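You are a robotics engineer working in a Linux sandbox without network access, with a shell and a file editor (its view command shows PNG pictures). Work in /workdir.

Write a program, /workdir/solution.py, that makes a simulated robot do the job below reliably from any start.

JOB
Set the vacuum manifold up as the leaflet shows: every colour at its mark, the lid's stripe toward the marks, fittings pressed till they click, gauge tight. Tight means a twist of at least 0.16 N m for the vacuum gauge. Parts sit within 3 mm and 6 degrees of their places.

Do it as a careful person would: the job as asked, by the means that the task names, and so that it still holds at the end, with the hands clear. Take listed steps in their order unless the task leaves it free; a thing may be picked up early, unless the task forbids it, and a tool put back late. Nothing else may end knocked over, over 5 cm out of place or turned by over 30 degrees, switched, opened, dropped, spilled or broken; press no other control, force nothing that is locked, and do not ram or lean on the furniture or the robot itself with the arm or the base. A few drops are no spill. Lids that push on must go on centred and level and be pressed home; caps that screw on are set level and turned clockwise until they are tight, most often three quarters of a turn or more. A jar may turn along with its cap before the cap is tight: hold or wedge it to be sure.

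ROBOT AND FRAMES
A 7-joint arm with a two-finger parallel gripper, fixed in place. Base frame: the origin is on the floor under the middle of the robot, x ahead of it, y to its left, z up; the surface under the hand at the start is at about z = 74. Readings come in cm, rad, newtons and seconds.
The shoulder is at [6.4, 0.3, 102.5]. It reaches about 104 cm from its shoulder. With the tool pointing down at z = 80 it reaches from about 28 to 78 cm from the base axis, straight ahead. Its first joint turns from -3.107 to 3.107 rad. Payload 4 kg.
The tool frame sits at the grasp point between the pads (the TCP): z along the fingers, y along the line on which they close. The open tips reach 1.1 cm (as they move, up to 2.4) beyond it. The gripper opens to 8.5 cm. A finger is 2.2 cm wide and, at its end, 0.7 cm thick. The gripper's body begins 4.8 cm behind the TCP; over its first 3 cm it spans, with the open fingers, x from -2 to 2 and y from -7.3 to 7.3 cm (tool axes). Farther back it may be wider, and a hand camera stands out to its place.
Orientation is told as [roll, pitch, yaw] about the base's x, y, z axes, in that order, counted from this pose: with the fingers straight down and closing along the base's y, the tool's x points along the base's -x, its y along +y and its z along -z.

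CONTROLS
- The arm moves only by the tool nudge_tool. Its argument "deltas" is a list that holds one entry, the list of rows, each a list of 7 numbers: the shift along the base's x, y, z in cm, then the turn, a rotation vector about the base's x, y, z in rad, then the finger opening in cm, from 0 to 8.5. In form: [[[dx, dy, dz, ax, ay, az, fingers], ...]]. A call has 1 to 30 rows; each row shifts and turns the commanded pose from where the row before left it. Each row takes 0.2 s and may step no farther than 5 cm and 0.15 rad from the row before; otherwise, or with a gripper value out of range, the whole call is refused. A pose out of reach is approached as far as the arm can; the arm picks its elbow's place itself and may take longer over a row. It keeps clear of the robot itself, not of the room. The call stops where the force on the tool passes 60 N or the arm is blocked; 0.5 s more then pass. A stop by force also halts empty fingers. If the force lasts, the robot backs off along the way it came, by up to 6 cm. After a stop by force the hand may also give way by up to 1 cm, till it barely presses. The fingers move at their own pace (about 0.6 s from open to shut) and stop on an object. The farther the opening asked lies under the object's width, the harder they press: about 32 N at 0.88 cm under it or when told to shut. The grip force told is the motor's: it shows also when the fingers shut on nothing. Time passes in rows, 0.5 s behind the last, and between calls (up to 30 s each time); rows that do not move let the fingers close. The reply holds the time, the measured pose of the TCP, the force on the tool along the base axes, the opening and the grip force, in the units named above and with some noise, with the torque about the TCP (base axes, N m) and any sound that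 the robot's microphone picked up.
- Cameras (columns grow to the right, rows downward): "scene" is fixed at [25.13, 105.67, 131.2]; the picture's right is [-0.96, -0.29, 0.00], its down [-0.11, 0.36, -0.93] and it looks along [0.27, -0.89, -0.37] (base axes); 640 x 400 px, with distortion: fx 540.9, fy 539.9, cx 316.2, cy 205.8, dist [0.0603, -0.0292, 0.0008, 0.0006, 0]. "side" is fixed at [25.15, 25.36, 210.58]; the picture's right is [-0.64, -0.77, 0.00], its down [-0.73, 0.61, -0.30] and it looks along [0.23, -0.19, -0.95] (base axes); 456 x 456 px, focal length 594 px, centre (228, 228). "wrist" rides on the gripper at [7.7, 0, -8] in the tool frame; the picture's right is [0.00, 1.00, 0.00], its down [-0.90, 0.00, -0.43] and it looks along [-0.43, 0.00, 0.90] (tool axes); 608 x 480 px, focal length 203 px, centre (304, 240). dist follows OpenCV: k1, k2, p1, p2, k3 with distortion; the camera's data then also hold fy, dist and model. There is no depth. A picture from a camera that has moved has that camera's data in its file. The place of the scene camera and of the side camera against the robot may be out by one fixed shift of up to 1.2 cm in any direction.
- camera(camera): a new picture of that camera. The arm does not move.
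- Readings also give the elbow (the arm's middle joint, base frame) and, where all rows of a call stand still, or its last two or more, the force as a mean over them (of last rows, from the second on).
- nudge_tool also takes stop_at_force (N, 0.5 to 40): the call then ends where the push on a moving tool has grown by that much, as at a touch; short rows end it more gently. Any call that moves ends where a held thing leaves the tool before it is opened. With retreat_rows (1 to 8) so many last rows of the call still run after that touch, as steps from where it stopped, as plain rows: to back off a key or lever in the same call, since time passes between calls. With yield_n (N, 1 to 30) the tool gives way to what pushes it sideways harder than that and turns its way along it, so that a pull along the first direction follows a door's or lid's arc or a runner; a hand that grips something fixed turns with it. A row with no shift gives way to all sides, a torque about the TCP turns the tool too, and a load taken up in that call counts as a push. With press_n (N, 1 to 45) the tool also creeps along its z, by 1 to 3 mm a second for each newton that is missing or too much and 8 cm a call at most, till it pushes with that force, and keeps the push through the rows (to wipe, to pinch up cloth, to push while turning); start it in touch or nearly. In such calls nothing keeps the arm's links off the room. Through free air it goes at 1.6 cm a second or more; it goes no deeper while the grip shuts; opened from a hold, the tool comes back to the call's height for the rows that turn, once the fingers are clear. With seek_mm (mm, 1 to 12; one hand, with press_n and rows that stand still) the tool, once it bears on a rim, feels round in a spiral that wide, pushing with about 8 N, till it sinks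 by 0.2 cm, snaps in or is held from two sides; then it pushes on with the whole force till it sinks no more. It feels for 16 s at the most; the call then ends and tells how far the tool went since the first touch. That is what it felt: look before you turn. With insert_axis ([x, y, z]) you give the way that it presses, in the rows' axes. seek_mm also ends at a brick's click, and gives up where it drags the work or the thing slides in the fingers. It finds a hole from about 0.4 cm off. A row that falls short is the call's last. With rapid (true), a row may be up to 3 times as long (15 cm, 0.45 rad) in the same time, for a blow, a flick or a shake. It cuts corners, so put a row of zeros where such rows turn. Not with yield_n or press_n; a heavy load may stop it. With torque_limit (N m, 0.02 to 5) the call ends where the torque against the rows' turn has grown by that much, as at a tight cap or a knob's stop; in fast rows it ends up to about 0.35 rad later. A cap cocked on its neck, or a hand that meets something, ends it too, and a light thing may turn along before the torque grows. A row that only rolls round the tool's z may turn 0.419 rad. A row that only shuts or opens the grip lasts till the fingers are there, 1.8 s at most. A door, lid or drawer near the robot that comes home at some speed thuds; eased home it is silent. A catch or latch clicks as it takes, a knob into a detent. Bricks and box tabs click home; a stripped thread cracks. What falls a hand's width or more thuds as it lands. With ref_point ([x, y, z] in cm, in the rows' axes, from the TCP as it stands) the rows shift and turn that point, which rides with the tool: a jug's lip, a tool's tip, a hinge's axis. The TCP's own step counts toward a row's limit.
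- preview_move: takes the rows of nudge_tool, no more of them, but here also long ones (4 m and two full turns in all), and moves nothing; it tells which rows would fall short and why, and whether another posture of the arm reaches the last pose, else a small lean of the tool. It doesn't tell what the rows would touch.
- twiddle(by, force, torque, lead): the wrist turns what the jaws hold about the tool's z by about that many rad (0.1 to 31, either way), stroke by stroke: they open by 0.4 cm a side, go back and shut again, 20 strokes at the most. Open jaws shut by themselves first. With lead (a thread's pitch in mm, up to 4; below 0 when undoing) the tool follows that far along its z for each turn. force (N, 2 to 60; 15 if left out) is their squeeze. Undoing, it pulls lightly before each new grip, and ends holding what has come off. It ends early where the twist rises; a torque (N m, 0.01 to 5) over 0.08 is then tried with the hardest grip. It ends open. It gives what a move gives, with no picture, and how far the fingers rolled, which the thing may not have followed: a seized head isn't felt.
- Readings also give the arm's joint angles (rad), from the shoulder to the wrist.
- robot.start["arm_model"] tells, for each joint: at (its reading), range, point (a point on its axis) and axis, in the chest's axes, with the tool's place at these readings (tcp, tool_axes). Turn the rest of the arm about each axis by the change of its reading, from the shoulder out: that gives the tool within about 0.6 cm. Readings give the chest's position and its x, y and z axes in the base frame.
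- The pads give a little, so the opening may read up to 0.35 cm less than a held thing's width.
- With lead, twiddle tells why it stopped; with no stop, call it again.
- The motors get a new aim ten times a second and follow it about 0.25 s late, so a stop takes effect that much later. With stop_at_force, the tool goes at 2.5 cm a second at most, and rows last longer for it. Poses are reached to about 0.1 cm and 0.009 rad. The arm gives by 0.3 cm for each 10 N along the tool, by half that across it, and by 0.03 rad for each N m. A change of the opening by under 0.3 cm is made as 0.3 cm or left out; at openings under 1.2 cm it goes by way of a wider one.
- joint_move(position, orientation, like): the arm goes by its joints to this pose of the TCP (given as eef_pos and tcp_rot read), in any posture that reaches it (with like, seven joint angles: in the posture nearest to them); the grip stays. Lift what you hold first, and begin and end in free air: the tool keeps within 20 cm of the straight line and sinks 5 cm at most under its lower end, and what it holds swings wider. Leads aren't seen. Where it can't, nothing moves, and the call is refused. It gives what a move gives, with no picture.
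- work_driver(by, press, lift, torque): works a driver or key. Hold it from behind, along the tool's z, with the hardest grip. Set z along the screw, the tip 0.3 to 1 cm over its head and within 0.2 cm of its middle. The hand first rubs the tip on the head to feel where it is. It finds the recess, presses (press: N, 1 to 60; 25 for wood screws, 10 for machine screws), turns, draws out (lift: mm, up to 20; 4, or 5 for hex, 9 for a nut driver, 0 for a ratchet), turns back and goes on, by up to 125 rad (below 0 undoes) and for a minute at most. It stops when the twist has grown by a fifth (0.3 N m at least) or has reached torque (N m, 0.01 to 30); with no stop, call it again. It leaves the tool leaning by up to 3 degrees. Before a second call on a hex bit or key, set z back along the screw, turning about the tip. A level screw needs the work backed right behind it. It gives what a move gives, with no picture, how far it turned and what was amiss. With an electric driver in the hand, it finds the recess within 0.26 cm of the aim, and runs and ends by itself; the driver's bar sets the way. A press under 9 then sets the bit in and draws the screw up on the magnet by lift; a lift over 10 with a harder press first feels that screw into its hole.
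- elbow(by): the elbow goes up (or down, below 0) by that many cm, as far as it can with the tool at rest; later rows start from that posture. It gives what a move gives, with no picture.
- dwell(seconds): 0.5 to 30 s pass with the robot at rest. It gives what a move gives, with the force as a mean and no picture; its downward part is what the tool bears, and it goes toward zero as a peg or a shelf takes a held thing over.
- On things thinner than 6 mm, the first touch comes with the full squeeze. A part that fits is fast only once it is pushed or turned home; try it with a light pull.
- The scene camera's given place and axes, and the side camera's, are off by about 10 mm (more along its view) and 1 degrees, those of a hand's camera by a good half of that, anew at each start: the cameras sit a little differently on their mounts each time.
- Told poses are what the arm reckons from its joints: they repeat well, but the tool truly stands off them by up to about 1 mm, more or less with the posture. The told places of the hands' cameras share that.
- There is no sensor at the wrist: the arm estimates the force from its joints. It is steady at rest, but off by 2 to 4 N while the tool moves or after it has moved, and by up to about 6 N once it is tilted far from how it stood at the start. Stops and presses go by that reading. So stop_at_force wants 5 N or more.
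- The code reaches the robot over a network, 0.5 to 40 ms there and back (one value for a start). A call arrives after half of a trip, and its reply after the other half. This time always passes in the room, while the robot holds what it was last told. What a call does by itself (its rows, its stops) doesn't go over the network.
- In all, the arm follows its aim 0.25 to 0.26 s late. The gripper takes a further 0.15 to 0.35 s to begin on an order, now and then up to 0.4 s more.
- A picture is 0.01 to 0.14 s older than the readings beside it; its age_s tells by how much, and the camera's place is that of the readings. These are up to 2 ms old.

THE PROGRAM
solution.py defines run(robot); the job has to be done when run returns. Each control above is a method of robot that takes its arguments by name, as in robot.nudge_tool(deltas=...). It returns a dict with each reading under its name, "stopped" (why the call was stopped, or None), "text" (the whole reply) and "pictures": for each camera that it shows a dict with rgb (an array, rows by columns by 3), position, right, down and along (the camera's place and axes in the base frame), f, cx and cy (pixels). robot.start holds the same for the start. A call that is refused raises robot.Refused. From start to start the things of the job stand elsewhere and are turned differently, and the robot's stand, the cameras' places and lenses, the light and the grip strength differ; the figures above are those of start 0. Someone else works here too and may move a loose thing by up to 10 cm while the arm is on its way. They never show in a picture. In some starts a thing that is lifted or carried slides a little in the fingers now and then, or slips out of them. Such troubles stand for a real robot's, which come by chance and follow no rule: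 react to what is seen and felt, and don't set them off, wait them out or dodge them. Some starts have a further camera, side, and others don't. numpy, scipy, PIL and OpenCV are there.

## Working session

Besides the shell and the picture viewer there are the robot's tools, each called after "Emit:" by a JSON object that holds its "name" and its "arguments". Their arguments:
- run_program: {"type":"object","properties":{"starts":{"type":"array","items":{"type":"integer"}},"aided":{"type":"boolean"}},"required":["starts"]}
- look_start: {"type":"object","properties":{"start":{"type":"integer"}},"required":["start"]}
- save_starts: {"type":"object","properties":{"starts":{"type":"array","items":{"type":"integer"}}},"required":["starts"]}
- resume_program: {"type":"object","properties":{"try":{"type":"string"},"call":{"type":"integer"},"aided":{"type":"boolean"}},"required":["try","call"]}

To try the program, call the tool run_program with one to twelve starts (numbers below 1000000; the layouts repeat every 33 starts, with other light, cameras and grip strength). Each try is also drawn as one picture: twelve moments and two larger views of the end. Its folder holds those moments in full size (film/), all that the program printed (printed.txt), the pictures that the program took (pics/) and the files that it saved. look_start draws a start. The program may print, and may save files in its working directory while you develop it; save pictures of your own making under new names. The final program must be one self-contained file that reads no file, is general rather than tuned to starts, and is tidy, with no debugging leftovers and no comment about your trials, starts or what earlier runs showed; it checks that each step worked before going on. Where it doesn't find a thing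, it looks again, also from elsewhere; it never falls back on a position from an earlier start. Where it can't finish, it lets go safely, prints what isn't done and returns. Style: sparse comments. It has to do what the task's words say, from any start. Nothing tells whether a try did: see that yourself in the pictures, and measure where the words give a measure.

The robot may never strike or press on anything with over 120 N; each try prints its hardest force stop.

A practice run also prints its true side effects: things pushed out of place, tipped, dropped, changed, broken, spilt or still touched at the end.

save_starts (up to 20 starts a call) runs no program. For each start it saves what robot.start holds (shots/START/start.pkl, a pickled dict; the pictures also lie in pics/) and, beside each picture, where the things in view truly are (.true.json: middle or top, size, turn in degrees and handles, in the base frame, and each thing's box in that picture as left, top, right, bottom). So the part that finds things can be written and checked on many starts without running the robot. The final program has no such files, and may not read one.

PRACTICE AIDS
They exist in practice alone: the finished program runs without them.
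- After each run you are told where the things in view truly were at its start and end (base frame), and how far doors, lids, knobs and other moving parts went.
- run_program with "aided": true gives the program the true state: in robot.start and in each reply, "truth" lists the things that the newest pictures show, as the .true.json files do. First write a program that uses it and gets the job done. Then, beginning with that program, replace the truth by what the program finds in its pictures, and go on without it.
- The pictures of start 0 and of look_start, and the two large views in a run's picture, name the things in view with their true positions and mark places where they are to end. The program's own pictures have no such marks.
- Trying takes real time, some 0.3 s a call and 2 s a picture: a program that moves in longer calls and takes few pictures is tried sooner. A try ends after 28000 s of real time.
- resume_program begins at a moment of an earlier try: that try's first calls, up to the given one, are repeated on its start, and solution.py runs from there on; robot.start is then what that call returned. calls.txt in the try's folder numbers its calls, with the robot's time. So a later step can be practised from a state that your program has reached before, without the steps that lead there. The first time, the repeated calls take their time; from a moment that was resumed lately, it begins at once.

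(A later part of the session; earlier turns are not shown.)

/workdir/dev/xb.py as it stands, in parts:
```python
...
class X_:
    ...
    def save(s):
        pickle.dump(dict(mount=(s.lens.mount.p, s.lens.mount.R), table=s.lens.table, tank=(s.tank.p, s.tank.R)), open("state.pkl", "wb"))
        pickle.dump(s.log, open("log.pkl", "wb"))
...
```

```bash
cd /workdir; sed -n 271,520p src/h_steps.py; cat dev/z_dbg.py dev/z_run.py
```

```text
        arm = self.arm
        for _ in range(3):
            aside = self.see_wing(thing)
            if abs(aside) < 0.6:
                break
            self.move(*next(filter(None, (self.rolls(aside - a * np.sign(aside)) for a in (0, FACET, 2 * PI))), [arm.aim]))
        else:
            raise Setback("its wing is not to be seen")
        yaw, error = thing.pose.yaw, self.wing_error(thing.pose)
        first = next((aside + k * FACET for k in sorted(range(-8, 9), key=abs) if self.rolls(aside + k * FACET, error + 0.05 * np.sign(error))), 0)
        self.move(*self.rolls(first))
        if abs(first) > 0.15 and abs(self.see_wing(thing)) > abs(aside):
            thing.pose = flat(thing.pose.p, yaw)
        self.move(*self.rolls((wrap(thing.pose.yaw - arm.pose.yaw) + FACET / 2) % FACET - FACET / 2) or [arm.aim])
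        self.shut(thing, grip)
        for _ in range(3):
            error = self.wing_error(arm.pose * self.hold)
            log("  turn %.1f" % np.degrees(error), "rel %.1f" % np.degrees(wrap(thing.pose.yaw - arm.pose.yaw)))  #DBG
            if abs(error) < (0.08 if thing.was_done else 0.012):
                return
            self.move(*self.rolls(error) or [arm.aim])
        if abs(self.wing_error(arm.pose * self.hold)) > 0.04:
            raise Setback("its wing cannot be turned")

    def fasten(self, thing, views):
        """Takes a seated thing from above, and screws it tight or turns it right and presses it home."""
        grip = self.reach_from_above(thing, views)
        if thing in self.scene.stopcocks:
            self.turn_wing(thing, grip)
        else:
            self.shut(thing, grip)
        self.idle = self.arm.force
        fast = self.tighten() if thing is self.scene.gauge else self.press(thing.seat)
        self.let_go()
        if not (fast or thing.was_done):
            raise Setback("it does not go home")
        self.settle(thing)

    def settle(self, thing):
        """Notes that a thing is in its place for good."""
        thing.seat.seen = Pose()
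        if thing is self.scene.rack and np.cos(thing.pose.yaw - self.scene.tank.pose.yaw) < 0:
            thing.pose = thing.pose * flat((0, 0, 0), PI)
        if thing is self.scene.lid:
            thing.pose = thing.seat.pose
        if thing.seat.depth == LUER:
            thing.pose = flat(thing.seat.pose.p - 0.05 * Z, thing.pose.yaw)
        thing.done = True

    def advance(self, thing):
        """Looks at a thing and does what it needs next."""
        scene, seat = self.scene, thing.seat
        views = self.find(thing)
        log("  at", thing.pose.p, thing.pose.R[:, 2], "yaw %.1f" % np.degrees(thing.pose.yaw), "merit %.2f" % thing.merit, "seat", seat.pose.p)  #DBG
        if not seat.holds(thing, thing.pose):
            if not (any(self.bring(thing, views, goal) for goal in self.goals(thing)) or self.shift(thing, views) or self.make_room(thing)):
                raise Setback("no grip")
        elif thing.keys and thing not in scene.tubes:
            self.fasten(thing, views)
        else:
            self.settle(thing)

    def hindrances(self, thing):
        """The fewest loose things that stand in the way of taking a thing."""
        loose = [t for t in self.scene.things if t.keys and t.pose and not t.done and t is not thing]
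        alone = {t: Obstacles(t.solids(t.pose), -99) for t in loose if np.linalg.norm(t.centre - thing.centre) < 18}
        options = []
        for grip, _ in self.takes(thing, thing.spare_grips(), loose):
            tools = [thing.pose * grip.pose + h * Z for h in (0, 1.5, 3.5)]
            if reachable(tools[0]):
                options.append([t for t in alone if min(alone[t].hand_gap(tool, min(grip.width + 0.4, OPEN), 0.3) for tool in tools) < 0.25])
        options.sort(key=len)
        return list(dict.fromkeys(t for option in options for t in option))

    def slide(self, thing, way, wanted):
        """How far a thing has to slide one way, with what lies before it, till a wanted one can be gripped; and the poses of them all then."""
        scene = self.scene
        lying, fixed = scene.lying, scene.obstacles(*scene.lying)
        poses = {t: t.pose for t in lying}
        moving, allowed = [thing], {t: min(0, fixed.gap(t.body + 0.2 * Z)) - 0.25 for t in lying}
        try:
            for distance in np.arange(1.0, 18):
                for t in moving:
                    t.pose += way
                    if fixed.gap(t.body + 0.2 * Z) < allowed[t] or scene.ground.margin(t.body).min() < 3:
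                        return None
                    moving += [u for u in lying if u not in moving and Obstacles(t.solids(t.pose), -99).gap(u.body) < 0.5]
                for t in set(moving) & set(wanted):
                    others = scene.obstacles(t)
                    if any(others.hand_gap(t.pose * g.pose + 0.4 * Z, g.width + 1) > 0.4 and reachable(t.pose * g.pose) for g in wanted[t]):
                        return distance + 0.7, {t: t.pose for t in moving}
        finally:
            for t in lying:
                t.pose = poses[t]

    def strokes(self, thing, way, distance):
        """Straight strokes of the fingertips that push a thing one way, each with its cost."""
        scene, middle = self.scene, thing.body.mean(0)
        fixed, everything, alone = scene.obstacles(*scene.lying), scene.obstacles(), Obstacles(thing.solids(thing.pose), -99)
        floors = [floor for floor in (TABLE, TABLE + TRAY_TOP) if floor < middle[2]]
        for spin, aside, floor in product(range(4), (0, -0.45, 0.45, -0.9, 0.9, -1.15, 1.15), floors):
            point = middle + aside * np.cross(Z, way)
            for R in leanings(max(point - 3 * way, point + distance * way, key=np.linalg.norm), heading(way) + spin * PI / 2):
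                tool = Pose(point - finger_tip(FORK) * R[:, 2], R)
                tool += (floor + 0.2 - tool(hand_points(FORK)[0])[:, 2].min()) * Z
                back = next((s for s in np.arange(0, 7, 0.3) if alone.hand_gap(tool + -s * way, FORK) > 0.5), 0)
                start, end = tool + -back * way, tool + (distance + 0.6 - back) * way
                if back > 1 and reachable(start) and reachable(end):
                    gaps = [everything.hand_gap(start + h * Z, FORK, 0.5) for h in (0, 1.5, 3.5)] + [fixed.hand_gap(pose, FORK, 0.5) for pose in sample([start, end], 1.0)]
                    if min(gaps) > self.margin:
                        yield 0.2 * distance + abs(aside) + 2 * between(R[:, 2], -Z) + 0.3 * (spin % 2) + 3 * max(0, 0.38 - min(gaps)) + floor - TABLE, start, end

    def shoves(self, things):
        """The pushes that free one of the things, the best first."""
        wanted, options = {}, []
        for thing in (t for t in things if t in self.scene.lying):
            grips = sorted(rough_grips(thing), key=lambda g: g.cost)
            wanted[thing] = [g for g in grips if g.width <= 4][:54] + [g for g in grips if 4 < g.width < OPEN - 1][:10]
        for thing, angle in product(wanted, np.arange(16) * PI / 8 + (self.scene.parts_tray.pose or Pose()).yaw):
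            distance, after = self.slide(thing, level(angle), wanted) or (0, None)
            if after:
                options += [(cost + 0.5 * len(after), start, end, after) for cost, start, end in self.strokes(thing, level(angle), distance)]
        return [option[1:] for option in sorted(options, key=lambda o: o[0]) if not self.shunned(option[1])]

    def shove(self, things):
        """Pushes things along with the fingertips to where one of them can be gripped."""
        arm = self.arm
        for start, end, after in self.shoves(things)[:30]:
            for way, _ in plans(arm.q, arm.aim, start + 3.5 * Z, self.clearance(FORK), [start, end, end + 3.5 * Z]):
                log("  shove", [t.name for t in after], start.p, end.p - start.p)  #DBG
                self.failed.append(start)
                self.set_fingers(FORK)
                self.move(*way)
                self.move(arm.exact(start + 1.2 * Z), step=1.2)
                self.move(arm.exact(start), step=0.3, stop_at_force=8)
                arm.move(arm.exact(end), step=0.5, stop_at_force=10)
                log("  shoved", arm.pose.p - end.p, arm.force, arm.stopped)  #DBG
                self.move(arm.aim + 0.4 * unit(start.p - end.p), step=0.4)
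                self.move(arm.aim + 4 * Z, step=1.5)
                for thing, pose in after.items():
                    thing.pose = pose + (arm.pose.p - end.p) * (1, 1, 0)
                return True
        return False

    def make_room(self, thing):
        """Moves a loose thing out of the way of another, or else pushes them to where there is room."""
        queue = self.hindrances(thing)
        log("  hindered by", [t.name for t in queue])  #DBG
        for other in queue:
            standing = other in self.scene.columns and other.upright
            if standing or self.takes(other, other.spare_grips()):
                views = self.find(other)
                if any(self.bring(other, views, hole) for hole in self.holes(other, thing)) if standing else self.shift(other, views):
                    return True
            queue += [t for t in self.hindrances(other) if t not in queue and t is not thing]
        return self.shove([thing] + queue)

    def easiest(self, things):
        known = sorted((t for t in things if t.pose), key=lambda t: (not t.seat.holds(t, t.pose), not t.upright))
        tests = (lambda t: t.upright or self.takes(t, t.grips()), lambda t: self.takes(t, t.spare_grips()))
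        return next((t for test in tests for t in known if test(t)), (known + things)[0])

    def reopen(self):
        """The fittings that may have come loose with a pop; they are to be checked and pressed again."""
        mounted = [t for t in self.scene.things if t.done and t.seat.depth == LUER]
        topmost = [t for t in mounted if all(other.seat.parent is not t for other in mounted)]
        for thing in topmost:
            thing.done, thing.was_done = False, True
        self.arm.popped = False
        return topmost

    def work(self, things):
        """Installs the things of one step, the easiest first. Tells whether all are in."""
        trouble = Counter()
        while True:
            if self.arm.popped:
                things = list(dict.fromkeys(things + self.reopen()))
                trouble.update(dict.fromkeys(things, 0.5))
            todo = [t for t in things if not t.done and t.seat.ready and trouble[t] < TRIES]
            if not todo:
                return all(t.done for t in things)
            least = min(trouble[t] for t in todo)
            thing = self.easiest([t for t in todo if trouble[t] < least + 1])
            self.margin = MARGIN * max(0, 1 - trouble[thing] // 1 / 3)
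            trouble[thing] += 0.2
            try:
                log(thing.name, "trouble %.1f" % trouble[thing])  #DBG
                self.advance(thing)
                mark(self, thing.name + " True") if thing.done else 0  #DBG
            except self.troubles as setback:
                log("  SETBACK", setback if isinstance(setback, Setback) else traceback.format_exc())  #DBG
                trouble[thing] += 2 if not thing.pose else 1
                self.recover()

    def put_back(self):
        """Returns the held thing to where it was taken."""
        arm = self.arm
        home = self.held.pose * self.hold.inv()
        if np.linalg.norm((home.p - arm.pose.p)[:2]) > 1:
            self.rise(arm.aim.p[2] + 3)
            home = self.carry(Target([self.held.pose], self.lifted))
        self.set_down(home)

    def put_aside(self):
        """Sets the held thing down on a bare part of the table, leaning as it did when it was taken."""
        thing = self.held
        self.rise(self.arm.aim.p[2] + 3)
        fingers = (thing.pose * self.hold.inv())(hand_points(round(self.width + 1, 1))[0])
        footed = thing.pose + -np.r_[thing.centre[:2], min(thing.body[:, 2].min(), fingers[:, 2].min() - 0.1)]
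        self.set_down(self.carry(Target([flat(spot, yaw) * footed for spot in self.bare_spots(thing)[:30:10] for yaw in deg(np.arange(0, 360, 30))])))

    def put_here(self):
        """Lowers the held thing till it touches, and lets it go."""
        arm = self.arm
        lowest = (arm.pose * self.hold)(self.held.hull())[:, 2].min()
        arm.move(arm.pose + (TABLE - lowest) * Z, step=0.4, stop_at_force=6)
        self.let_go()

    def recover(self):
        """Frees the hand after a setback."""
        arm = self.arm
        for put in (self.put_back, self.put_aside, self.put_here):
            if self.holding():
                log("  ", put.__name__)  #DBG
                with suppress(*self.troubles):
                    put()
        if self.held:
            self.held.pose = self.held.last = None
        self.held, self.hold = None, None
        arm.stay(1, grip=max(arm.grip, arm.opening + 0.6))
        with suppress(*self.troubles):
            self.rise(min(arm.pose.p[2] + 7, 100))

    def begin(self):
        """Finds the things. Tells whether that worked."""
        for strict in (True, True, False, False):
            try:
                self.survey(strict)
                return True
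            except self.troubles:
                log("  SETBACK", traceback.format_exc())  #DBG
                self.recover()
        return False

    def end(self):
        with suppress(*self.troubles):
            self.rest()
        left = [thing.name for step in self.scene.steps for thing in step if not thing.done]
        print("Not done: " + ", ".join(left) if left else "The manifold is set up.")
import pickle, time, os, traceback
np.set_printoptions(precision=2, suppress=True, linewidth=250)
_T0 = time.time(); _S = dict(calls=0, clock=0, views=[])
def log(*a):
    with open("log.txt", "a") as f: print("%4d %5.0f" % (_S["calls"], _S["clock"]), *[np.array(x).round(2) if isinstance(x, tuple) else x for x in a], file=f)
class Spy:
    def __init__(s, robot): s.r = robot; s.start = robot.start; s.Refused = robot.Refused
    def __getattr__(s, name):
        def call(**kw):
            _S["calls"] += 1; r = getattr(s.r, name)(**kw); _S["clock"] = r.get("clock", _S["clock"])
            if name == "camera": _S["truth"] = r.get("truth")
            with open("replies.txt", "a") as f: print(_S["calls"], name, {k: v for k, v in kw.items() if k != "deltas"}, len(kw.get("deltas", [[]])[0]), r["text"].replace("\n", " | "), file=f)
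            return r
        return call
def state(job):
    P = lambda p: None if p is None else (p.p, p.R)
    g = job.scene.ground
    return dict(calls=_S["calls"], truth=_S.get("truth"), mount=P(job.lens.mount), table=job.lens.table, burnt=job.lens.burnt, things={t.name: (P(t.pose), t.merit, t.done) for t in job.scene.things},
                held=job.held and job.held.name, hold=P(job.hold), opening=job.arm.opening, q=job.arm.q, aim=P(job.arm.aim), rounds=job.rounds,
                offset=np.median(job.lens.offsets, 0))
def restore(job, d, ground=None):
    P = lambda p: None if p is None else Pose(*p)
    job.lens.mount, job.lens.table, job.rounds = P(d["mount"]), d["table"], d["rounds"]; job.lens.burnt = d.get("burnt", False)
    for t in job.scene.things:
        p, t.merit, t.done = d["things"][t.name]; t.pose = P(p)
    if ground: job.scene.ground = Ground.__new__(Ground); job.scene.ground.__dict__ = ground
    job.arm.aim = P(d["aim"]); job.arm.grip = min(d["opening"], 8.5)
_look = Hand.look
def look(self):
    v = _look(self); _S["views"].append(state(self)); pickle.dump(_S["views"], open("views.pkl", "wb")); log("  look", len(_S["views"]) - 1); return v
Hand.look = look
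def mark(job, name):
    if not job.lens.offsets: return
    pickle.dump((state(job), job.scene.ground.__dict__), open("state_%d.pkl" % _S["calls"], "wb")); log("MARK", name, "real %.0f" % (time.time() - _T0))
def begin(robot, resume=None):
    job = Job(Spy(robot))
    if resume:
        d, g = pickle.load(open(resume, "rb")); restore(job, d, g); _S["calls"] = d["calls"]
    return job

KNOWN={'clock','eef_pos','tcp_rot','force','torque','opening','gripper_force','joint angles','elbow',"joints allow a turn about the tool's z of",'chest position','chest axes','text','pictures','mean force','truth'}
def run(robot):
    job = begin(robot, RESUME)
    try:
        if not RESUME:
            job.begin(); mark(job, "survey")
            log("missing", [t.name for t in job.scene.things if not t.pose])
        for k, things in enumerate(job.scene.steps):
            if str(k + 1) in str(UPTO) and not job.work(things):
                for t in things:
                    if not t.done: mark(job, t.name + " False")
                if k in (1, 3): break
        job.end(); mark(job, "end")
    except Exception:
        log(traceback.format_exc()); print(traceback.format_exc()[-150:])
```

```bash
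cd /workdir; ls runs | tr '\n' ' '; echo; diff /tmp/src_fish/h_steps.py src/h_steps.py | grep '^<' | head -70; ls runs/*start52* | head -80 | tr '\n' ' '
```

```text
003_start1 004_start1 005_start1 006_start6 007_start1 008_start1 009_start1 010_start0 010_start12 010_start15 010_start2 010_start22 010_start25 010_start28 010_start31 011_start1 012_start1 013_start1 014_start1 015_start1 016_start1 017_start1 018_start1 019_start1 020_start1 021_start1 022_start1 023_start1 024_start1 025_start1 026_start0 026_start10 026_start11 026_start2 026_start3 026_start4 026_start5 026_start6 026_start7 026_start8 026_start9 027_start7 028_start7 029_start7 030_start7 031_start7 032_start0 032_start12 032_start15 032_start2 032_start22 032_start4 032_start9 033_start7 034_start7 035_start37 035_start42 035_start45 035_start48 035_start55 035_start56 035_start58 036_start46 036_start52 036_start59 036_start61 036_start66 036_start70 036_start89 037_start52 038_start52 039_start52 040_start103 040_start67 040_start69 040_start72 040_start74 040_start76 040_start77 041_start136 041_start47 041_start49 041_start50 041_start51 041_start53 041_start54 046_start47 046_start49 046_start57 046_start60 046_start62 046_start63 046_start65 
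<             if result.count > 40:
<     def fish(self, thing):
<         """Looks for a stopcock that has sunk into a wide hole of the tray; pulls it out by the rim of its head and lets it go on the table."""
<         arm, tray = self.arm, self.scene.parts_tray
<         views = [self.look_down(tray.pose((x, y, 4)), 16, 8) for x, y in ((9, -4), (12, 4))]
< 
<         def head(pose):
<             return fit_flat(thing.head, pose, views, shift=0.2, rise=0.05, spin=1e-4, blockers=self.scene.blockers(tray, thing), play=0.3)
< 
<         best = max((head(tray.pose * Pose((x, y, 1.4))) for x, _, _ in BARS[1:] for y in BAR_HOLES), key=merit)
<         log("  sunk %.2f" % merit(best), best.pose.p)  #DBG
<         if merit(best) < 0.4:
<             return
<         try:
<             thing.pose = best.pose
<             target = Target([flat(self.bare_spots(thing)[0], yaw) for yaw in deg(np.arange(0, 360, 30))])
<             grips = [Grip(3.35 * Z, -Z, level(a), thing.width, 0.2, 0, rough=True) for a in deg(np.arange(0, 360, 15))]
<             for grip in grips:
<                 grip.pose = thing.pose.inv() * eased(thing.pose * grip.pose)
<             grip, opening, way = self.choose(thing, grips, target) or (None, None, None)
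<             if not grip:
<                 raise Setback("no grip")
<             self.set_fingers(opening)
<             self.move(*way)
<             views += [self.look()] * 2
<             thing.pose = head(thing.pose).pose
<             self.failed.append(thing.pose * grip.pose)
<             self.move(arm.exact(thing.pose * grip.pose + 0.3 * Z), step=0.6)
<             arm.move(arm.exact(thing.pose * grip.pose + -1.1 * Z), step=0.1, stop_at_force=5)
<             log("  on bar", arm.pose.p - (thing.pose * grip.pose).p, arm.force, arm.stopped)  #DBG
<             self.move(arm.aim + -0.35 * Z, step=0.12)
<             log("  on bar", arm.pose.p - (thing.pose * grip.pose).p, arm.force, arm.stopped)  #DBG
<             self.shut(thing, grip)
<             self.lift()
<             self.set_down(self.carry(target))
<         except Setback:
<             thing.pose = thing.pose if self.holding() else None
<             raise
< 
<             if abs(error) < 0.012:
<         if not fast:
<         if thing in scene.stopcocks and not thing.pose and scene.parts_tray.pose:
<             self.fish(thing)
<         for spin, aside, floor in product(range(4), (0, -0.45, 0.45, -0.9, 0.9), floors):
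<                     if min(gaps) > 0.18:
<         wanted = {t: sorted(rough_grips(t), key=lambda g: g.cost + (g.width > 4))[:60] for t in things if t in self.scene.lying}
<         options = []
<         """Returns the held thing to where it was taken, or else sets it down where it is."""
<         try:
<             home = self.held.pose * self.hold.inv()
<             if np.linalg.norm((home.p - arm.pose.p)[:2]) > 1:
<                 self.rise(arm.aim.p[2] + 3)
<                 home = self.carry(Target([self.held.pose], self.lifted))
<             self.set_down(home)
<         except Setback:
<             if self.holding():
<                 lowest = (arm.pose * self.hold)(self.held.hull())[:, 2].min()
<                 arm.move(arm.pose + (TABLE - lowest) * Z, step=0.4, stop_at_force=6)
<                 self.let_go()
<         if self.holding():
<             with suppress(*self.troubles):
<                 self.put_back()
runs/036_start52: calls.txt film film.png log.txt pics printed.txt replies.txt solution.py state_1043.pkl state_1163.pkl state_117.pkl state_1248.pkl state_1313.pkl state_1317.pkl state_150.pkl state_183.pkl state_215.pkl state_247.pkl state_281.pkl state_314.pkl state_35.pkl state_370.pkl state_429.pkl state_492.pkl state_567.pkl state_770.pkl state_82.pkl state_985.pkl views.pkl  runs/037_start52: calls.txt film film.png log.txt pics printed.txt replies.txt solution.py state_814.pkl state_818.pkl views.pkl  runs/038_start52: calls.txt film film.png log.txt pics printed.txt replies.txt solution.py state_817.pkl state_821.pkl views.pkl  runs/039_start52: calls.txt film film.png log.txt pics printed.txt replies.txt solution.py views.pkl 
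```

```bash
cd /workdir; cat runs/039_start52/log.txt | head -60; ls runs/039_start52/pics; ls runs/038_start52/pics; grep -n "on bar\|shut\|sunk" runs/03[78]_start52/log.txt
```

```text
 774  1322   look 0
 776  1323   look 1
 779  1330   look 2
 781  1332 over [63.98 15.28 81.5 ] open 1.81 0.1 [0.3 1.1 0.8] None
 782  1334 touch [63.96 15.27 80.94] open 1.81 0.2 [0.4 1.6 1.5] stopped in row 11: the force on the tool changed by as much as was asked; the commanded pose now lies on the row's line, as far along as the tool got
 783  1336 press [63.99 15.28 80.94] open 1.84 0.7 [-1.   1.   7.2] None
 784  1337 close 1.10 [64.05 15.31 80.95] open 1.12 0.8 [-0.9  1.7  7.3] None
 785  1338 up [64.02 15.3  80.98] open 1.12 0.0 [-0.9  2.   1.9] None
 786  1339 up [63.97 15.29 81.21] open 1.12 0.0 [-0.3  2.2  0. ] None
 787  1340 up [63.96 15.3  81.49] open 1.12 0.1 [0.5 1.8 0.2] None
 788  1343 up [63.98 15.28 84.1 ] open 1.12 0.1 [0.  1.6 0.7] None
 789  1343   look 3
 792  1347   look 4
 794  1349 over [64.   15.32 81.44] open 1.84 0.1 [ 0.7  1.6 -0.1] None
 795  1351 touch [64.   15.29 80.96] open 1.84 0.1 [-0.4  1.7  1.5] stopped in row 8: the force on the tool changed by as much as was asked; the commanded pose now lies on the row's line, as far along as the tool got
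 796  1352 press [64.   15.3  80.96] open 1.84 0.0 [-2.   1.1  7.3] None
 797  1354 close 1.02 [64.09 15.33 81.01] open 0.8 1.6 [-0.5  1.1  7.9] None
 798  1356 up [64.04 15.31 81.02] open 0.87 0.0 [0.2 1.4 2.8] None
 799  1357 up [64.01 15.31 81.24] open 0.87 0.0 [0.7 1.3 1.7] None
 800  1358 up [63.99 15.29 81.5 ] open 0.87 0.1 [1.2 1.7 0.8] None
 801  1360 up [64.03 15.34 84.13] open 0.87 0.1 [-0.2  1.3  0. ] None
 802  1360   look 5
 805  1364   look 6
 807  1366 over [63.95 15.35 81.44] open 1.81 0.0 [-0.5  2.1  0.5] None
 808  1368 touch [63.95 15.36 80.95] open 1.81 0.3 [0.5 2.5 2.2] stopped in row 9: the force on the tool changed by as much as was asked; the commanded pose now lies on the row's line, as far along as the tool got
 809  1370 press [63.98 15.35 80.94] open 1.81 0.0 [-2.4  1.7 10.8] None
 810  1371 close 1.08 [64.06 15.39 80.99] open 1.12 0.8 [-1.9  2.3 10. ] None
 811  1373 up [63.96 15.34 80.95] open 1.12 0.0 [0.  2.7 0.4] None
 812  1374 up [63.93 15.33 81.26] open 1.12 0.1 [0.6 2.4 0.2] None
 813  1375 up [63.94 15.32 81.58] open 1.12 0.1 [1.3 1.9 0.2] None
 814  1378 up [63.94 15.37 84.11] open 1.12 0.1 [0.6 1.2 0.4] None
 815  1378   look 7
 818  1382   look 8
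 820  1384 over [63.95 15.43 81.23] open 1.81 0.1 [-0.8  1.5  1.5] None
 821  1386 touch [63.94 15.42 80.94] open 1.81 0.0 [0.7 0.4 2.2] stopped in row 8: the force on the tool changed by as much as was asked; the commanded pose now lies on the row's line, as far along as the tool got
 822  1388 press [63.96 15.47 80.93] open 1.84 0.2 [-2.  -0.2 10.6] None
 823  1389 close 0.95 [63.9  15.41 80.97] open 0.91 2.5 [-1.7  2.  10.5] None
 824  1391 up [63.88 15.4  81.02] open 0.87 0.5 [0.5 2.9 2.8] None
 825  1392 up [63.9  15.44 81.23] open 0.87 0.1 [0.9 1.5 0.9] None
 826  1393 up [63.91 15.38 81.53] open 0.87 0.2 [0.5 1.3 0.1] None
 827  1395 up [63.96 15.41 84.11] open 0.87 0.0 [1.9 2.9 0.5] None
 828  1395   look 9
823_wrist.json
823_wrist.png
825_wrist.json
825_wrist.png
828_wrist.json
828_wrist.png
838_wrist.json
838_wrist.png
841_wrist.json
841_wrist.png
851_wrist.json
851_wrist.png
854_wrist.json
854_wrist.png
864_wrist.json
864_wrist.png
868_wrist.json
868_wrist.png
878_wrist.json
878_wrist.png
823_wrist.json
823_wrist.png
825_wrist.json
825_wrist.png
828_wrist.json
828_wrist.png
841_wrist.json
841_wrist.png
843_wrist.json
843_wrist.png
846_wrist.json
846_wrist.png
855_wrist.json
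855_wrist.png
857_wrist.json
857_wrist.png
860_wrist.json
860_wrist.png
runs/037_start52/log.txt:4: 776  1324   sunk 0.89 [63.96 15.34 75.39]
runs/037_start52/log.txt:7: 781  1336   on bar [-0.01  0.04 -0.23] [0.9 2.5 1.8] stopped in row 10: the force on the tool changed by as much as was asked; the commanded pose now lies on the row's line, as far along as the tool got
runs/037_start52/log.txt:8: 782  1337   shut 0.00 of 1.15 30.3 [0.  2.3 2.3] None
runs/037_start52/log.txt:13: 793  1353   sunk 0.84 [63.98 15.38 75.4 ]
runs/037_start52/log.txt:16: 798  1362   on bar [-0.03  0.02 -0.25] [1.4 2.7 1.4] stopped in row 13: the force on the tool changed by as much as was asked; the commanded pose now lies on the row's line, as far along as the tool got
runs/037_start52/log.txt:17: 799  1364   shut 0.00 of 1.15 31.2 [0.  2.5 1.6] None
runs/037_start52/log.txt:22: 806  1370   sunk 0.81 [63.96 15.34 75.39]
runs/037_start52/log.txt:25: 811  1376   on bar [ 0.02 -0.04 -0.25] [0.1 2.4 2. ] stopped in row 10: the force on the tool changed by as much as was asked; the commanded pose now lies on the row's line, as far along as the tool got
runs/037_start52/log.txt:26: 812  1378   shut 0.00 of 1.15 30.7 [1.  2.2 3.4] None
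runs/038_start52/log.txt:4: 776  1323   sunk 0.91 [63.96 15.32 75.39]
runs/038_start52/log.txt:7: 781  1334   on bar [-0.03 -0.02 -0.24] [0.1 1.8 0.9] stopped in row 10: the force on the tool changed by as much as was asked; the commanded pose now lies on the row's line, as far along as the tool got
runs/038_start52/log.txt:8: 782  1336   on bar [-0.01 -0.01 -0.24] [-1.1  1.3  6.9] None
runs/038_start52/log.txt:9: 783  1337   shut 0.00 of 1.15 30.7 [-1.5  2.3  6.9] None
runs/038_start52/log.txt:14: 794  1353   sunk 0.86 [63.95 15.37 75.39]
runs/038_start52/log.txt:17: 799  1364   on bar [ 0.03  0.03 -0.25] [1.6 1.3 1.6] stopped in row 12: the force on the tool changed by as much as was asked; the commanded pose now lies on the row's line, as far along as the tool got
runs/038_start52/log.txt:18: 800  1365   on bar [ 0.01  0.04 -0.26] [0.1 1.3 6.4] None
runs/038_start52/log.txt:19: 801  1366   shut 0.00 of 1.15 31.4 [0.4 1.7 6.5] None
runs/038_start52/log.txt:24: 808  1373   sunk 0.75 [63.96 15.36 75.39]
runs/038_start52/log.txt:27: 813  1384   on bar [ 0.1  -0.02 -0.22] [0.5 2.6 2.2] stopped in row 10: the force on the tool changed by as much as was asked; the commanded pose now lies on the row's line, as far along as the tool got
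runs/038_start52/log.txt:28: 814  1385   on bar [ 0.12 -0.01 -0.22] [-1.3  2.1  7.7] None
runs/038_start52/log.txt:29: 815  1387   shut 0.00 of 1.15 31.3 [-1.4  1.2  7.3] None
```

```bash
cd /workdir; python3 - <<'E'
from PIL import Image
import glob
fs=['runs/039_start52/pics/%d_wrist.png'%k for k in (823,825,828,838,841,851)]
W=Image.new('RGB',(1216,1440))
for i,f in enumerate(fs):
    im=Image.open(f).convert('RGB')
    if i>=2: im=im.crop((304-101,240-60,304+101,240+100)).resize((608,480),Image.BICUBIC)
    W.paste(im,((i%2)*608,(i//2)*480))
W.save('v/a.png')
E
```

```text
(no output)
```

View /workdir/v/a.png

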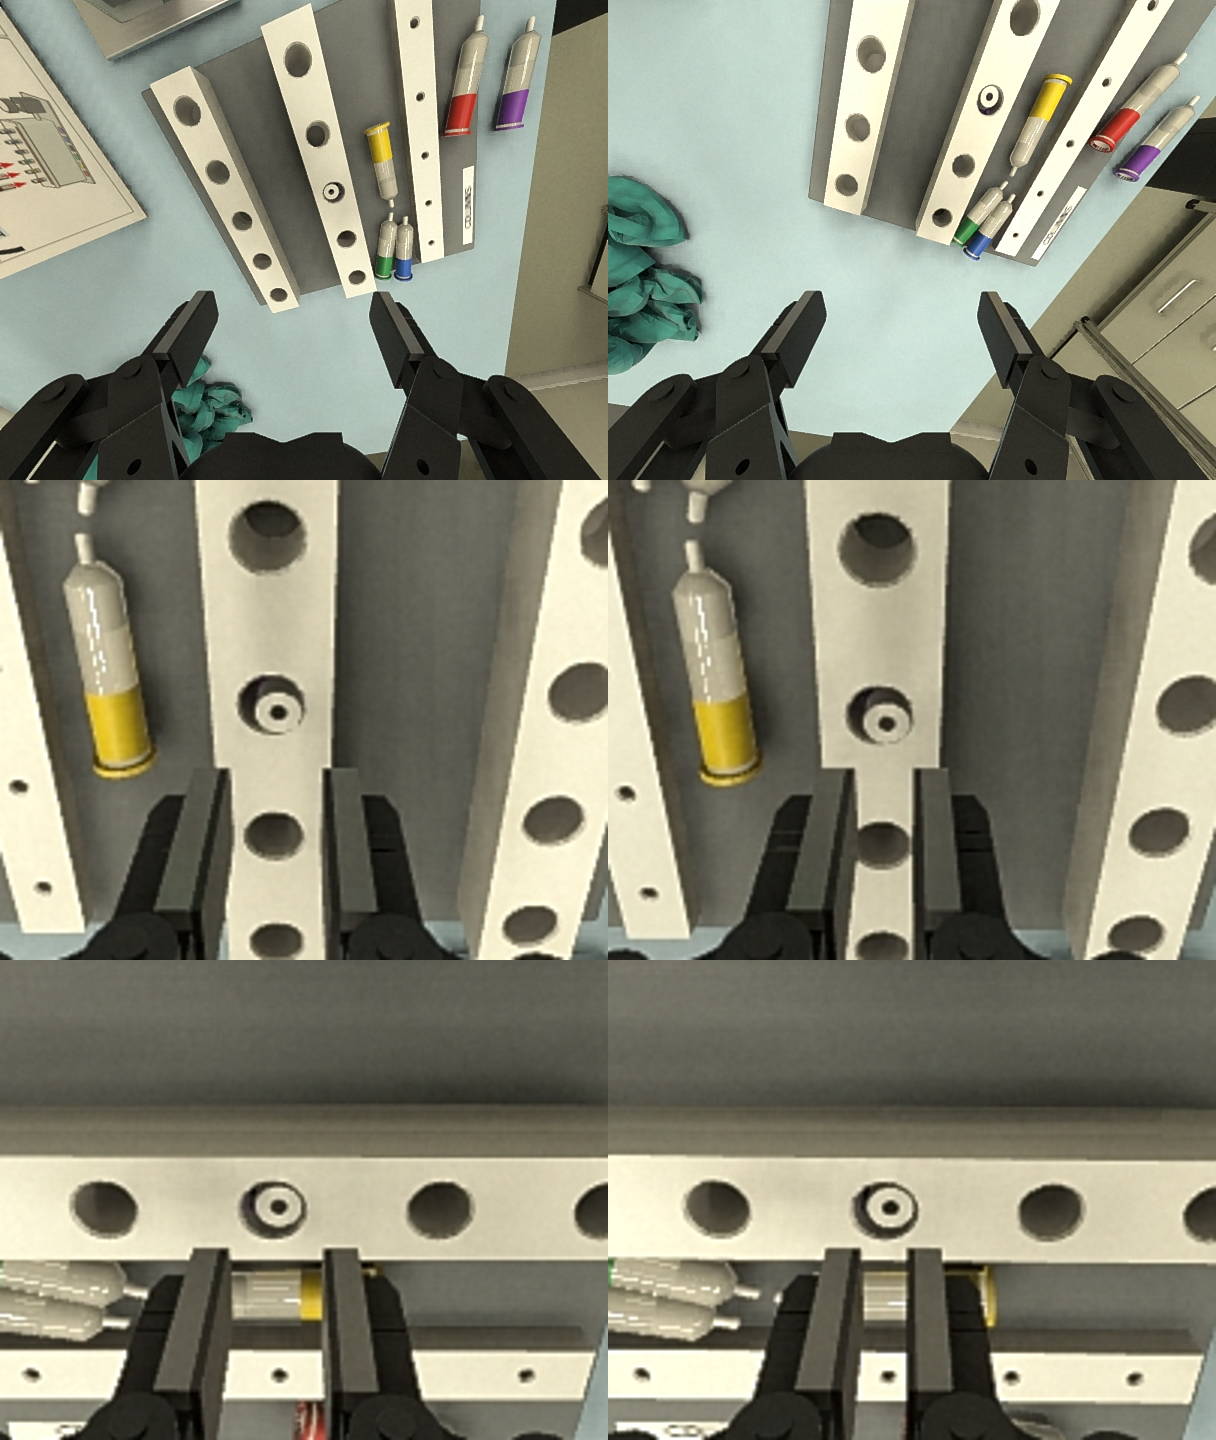

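```bash
cd /workdir; grep -n "head" /tmp/src_fish/d_models.py; cat dev/sub.py; cat dev/rl.py; cat lg.sh sm.sh
```

```text
9:FACET = PI / 8  # a stopcock's head has sixteen sides
67:    rolls = [(a, 0) for a in range(0, 360, 15)] if standing else [(np.degrees(heading(up)) + a, abs(a) / 30) for a in (0, -15, 15, -30, 30)]
94:    body, grips, bearing = thing.body, [], heading(thing.pose.R[:, 2])
150:        axis = unit(level(heading(pose.R[:, 2])) + self.slope * Z)
200:    head = [Shape(ring(0.575, 3.18), "lighter", normal=Z), hole(0.23, 0, 0, 3.18, on=0)]
def sub(f,a,b,n=1):
    f='/workdir/'+f; s=open(f).read(); assert s.count(a)>=1,(f,a); open(f,'w').write(s.replace(a,b) if n==0 else s.replace(a,b,n))
def between_(f,a,b,new):
    f='/workdir/'+f; s=open(f).read(); i=s.index(a); j=s.index(b,i) if b else len(s); open(f,'w').write(s[:i]+new+s[j:])
A,B,C,D,E,F,G,H=['src/'+n+'.py' for n in 'a_head b_const c_vision d_models e_arm f_find g_job h_steps'.split()]
from lib import *
import json
exec(compile(open('/workdir/dev/z_dbg.py').read().split('_look =')[0].replace('def log(','def _log('),'dbg','exec'),globals())
np.set_printoptions(precision=2,suppress=True,linewidth=200)
def log(*a): print(*a)
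import lib
class Run:
    """offline access to a run: r.job(k) restores the state at view k; r.view(k)"""
    def __init__(s,name):
        s.d=glob.glob(f'/workdir/runs/{name}')[0]; s.S=pickle.load(open(s.d+'/views.pkl','rb'))
        s.files=sorted(glob.glob(s.d+'/pics/*_wrist.png'),key=lambda f:int(os.path.basename(f).split('_')[0]))[-len(s.S):]
        st=sorted(glob.glob(s.d+'/state_*.pkl')); s.ground=pickle.load(open(st[0],'rb'))[1] if st else None
        s.lens=Lens(); s.lens.mount=Pose(*s.S[-1]['mount']); s.lens.table=s.S[-1]['table']
        f=s.d+'/pics/000_wrist.png'
        if not os.path.exists(s.d+'/resumed'):
            j=json.load(open(f[:-4]+'.json')); j['rgb']=cv2.imread(f)[:,:,::-1]; L=Lens(); View(j,8.5,L)
            if L.burnt: s.lens.table,s.lens.burnt=L.table,True
    def view(s,k):
        j=json.load(open(s.files[k][:-4]+'.json')); j['rgb']=cv2.imread(s.files[k])[:,:,::-1]
        v=View(j,s.S[k]['opening'],s.lens); v.tool=v.tool.moved(s.S[k].get('offset',np.zeros(6))); return v
    def job(s,k=-1,st=None):
        d=s.S[k] if st is None else pickle.load(open(s.d+f'/state_{st}.pkl','rb'))[0]
        j=Job.__new__(Job); j.lens=Lens(); j.held=j.hold=None; j.failed=[]; j.margin=0.18; j.scene=Scene(); j.arm=Arm.__new__(Arm); restore(j,d,s.ground)
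        j.arm.q=d['q']; j.arm.opening=d['opening']; j.arm.pose=j.arm.aim
        j.held=next((t for t in j.scene.things if t.name==d['held']),None); j.hold=d['hold'] and Pose(*d['hold']); j.width=d['opening']
        return j
    def draw(s,k,centre=None,half=(130,100),zoom=2,st=None):
        v=s.view(k); j=s.job(k if st is None else st); it=[(t.model,v.tool*j.hold if t is j.held else t.pose) for t in j.scene.things if t.pose and t.model]
        if isinstance(centre,str): t=[t for t in j.scene.things if t.name==centre][0]; centre=v.tool(j.hold(t.pivot)) if t is j.held else t.centre
        if centre is None: centre=v.tool((0,0,2))
        im=draw(v,it,centre,half,zoom); cv2.putText(im,str(k),(4,18),0,0.6,(0,0,255),2); return im
def T(j,name): return [t for t in j.scene.things if t.name==name][0]
if __name__=='__main__':
    # rl.py RUN cols zoom half centre|- views...
    r=Run(sys.argv[1]); z=float(sys.argv[3]); h=int(sys.argv[4]); c=None if sys.argv[5]=='-' else sys.argv[5]
    mont([r.draw(int(k.split(':')[0]),c,(h,int(h*.8)),z,int(k.split(':')[1]) if ':' in k else None) for k in sys.argv[6:]],int(sys.argv[2]),'/workdir/v/a.png')
#!/bin/bash
# lg.sh RUN [from] [n]
grep -v "  look" /workdir/runs/$1/log.txt | tail -n +${2:-1} | head -${3:-60} | cut -c1-${4:-200}
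#!/bin/bash
# sm.sh RUNPREFIX : one line per start
for d in $(ls -d /workdir/runs/$1* | sort -V); do echo "$(basename $d): $(grep -h 'MARK\|SETBACK\|missing \[.*\]$\|HEARD\|Error' $d/log.txt | grep -v searched | cut -c12- | sed -E 's/MARK (.*) True real [0-9]+/+\1/; s/MARK (.*) False real [0-9]+/FAIL(\1)/; s/MARK survey real/S/; s/  SETBACK /!/; s/; the commanded.*//; s/stopped in row [0-9]+: //; s/  HEARD /~/; s/(red|yellow|green|blue|purple) (t|s|c)(ube|topcock|olumn)/\1\U\2/g; s/ellow|reen|lue|urple//g' | uniq -c | sed -E 's/^ *1 //; s/^ *([0-9]+) /\1x/' | tr '\n' ' ') [$(grep MARK $d/log.txt | tail -1 | awk '{print $NF}')s]"; done
```

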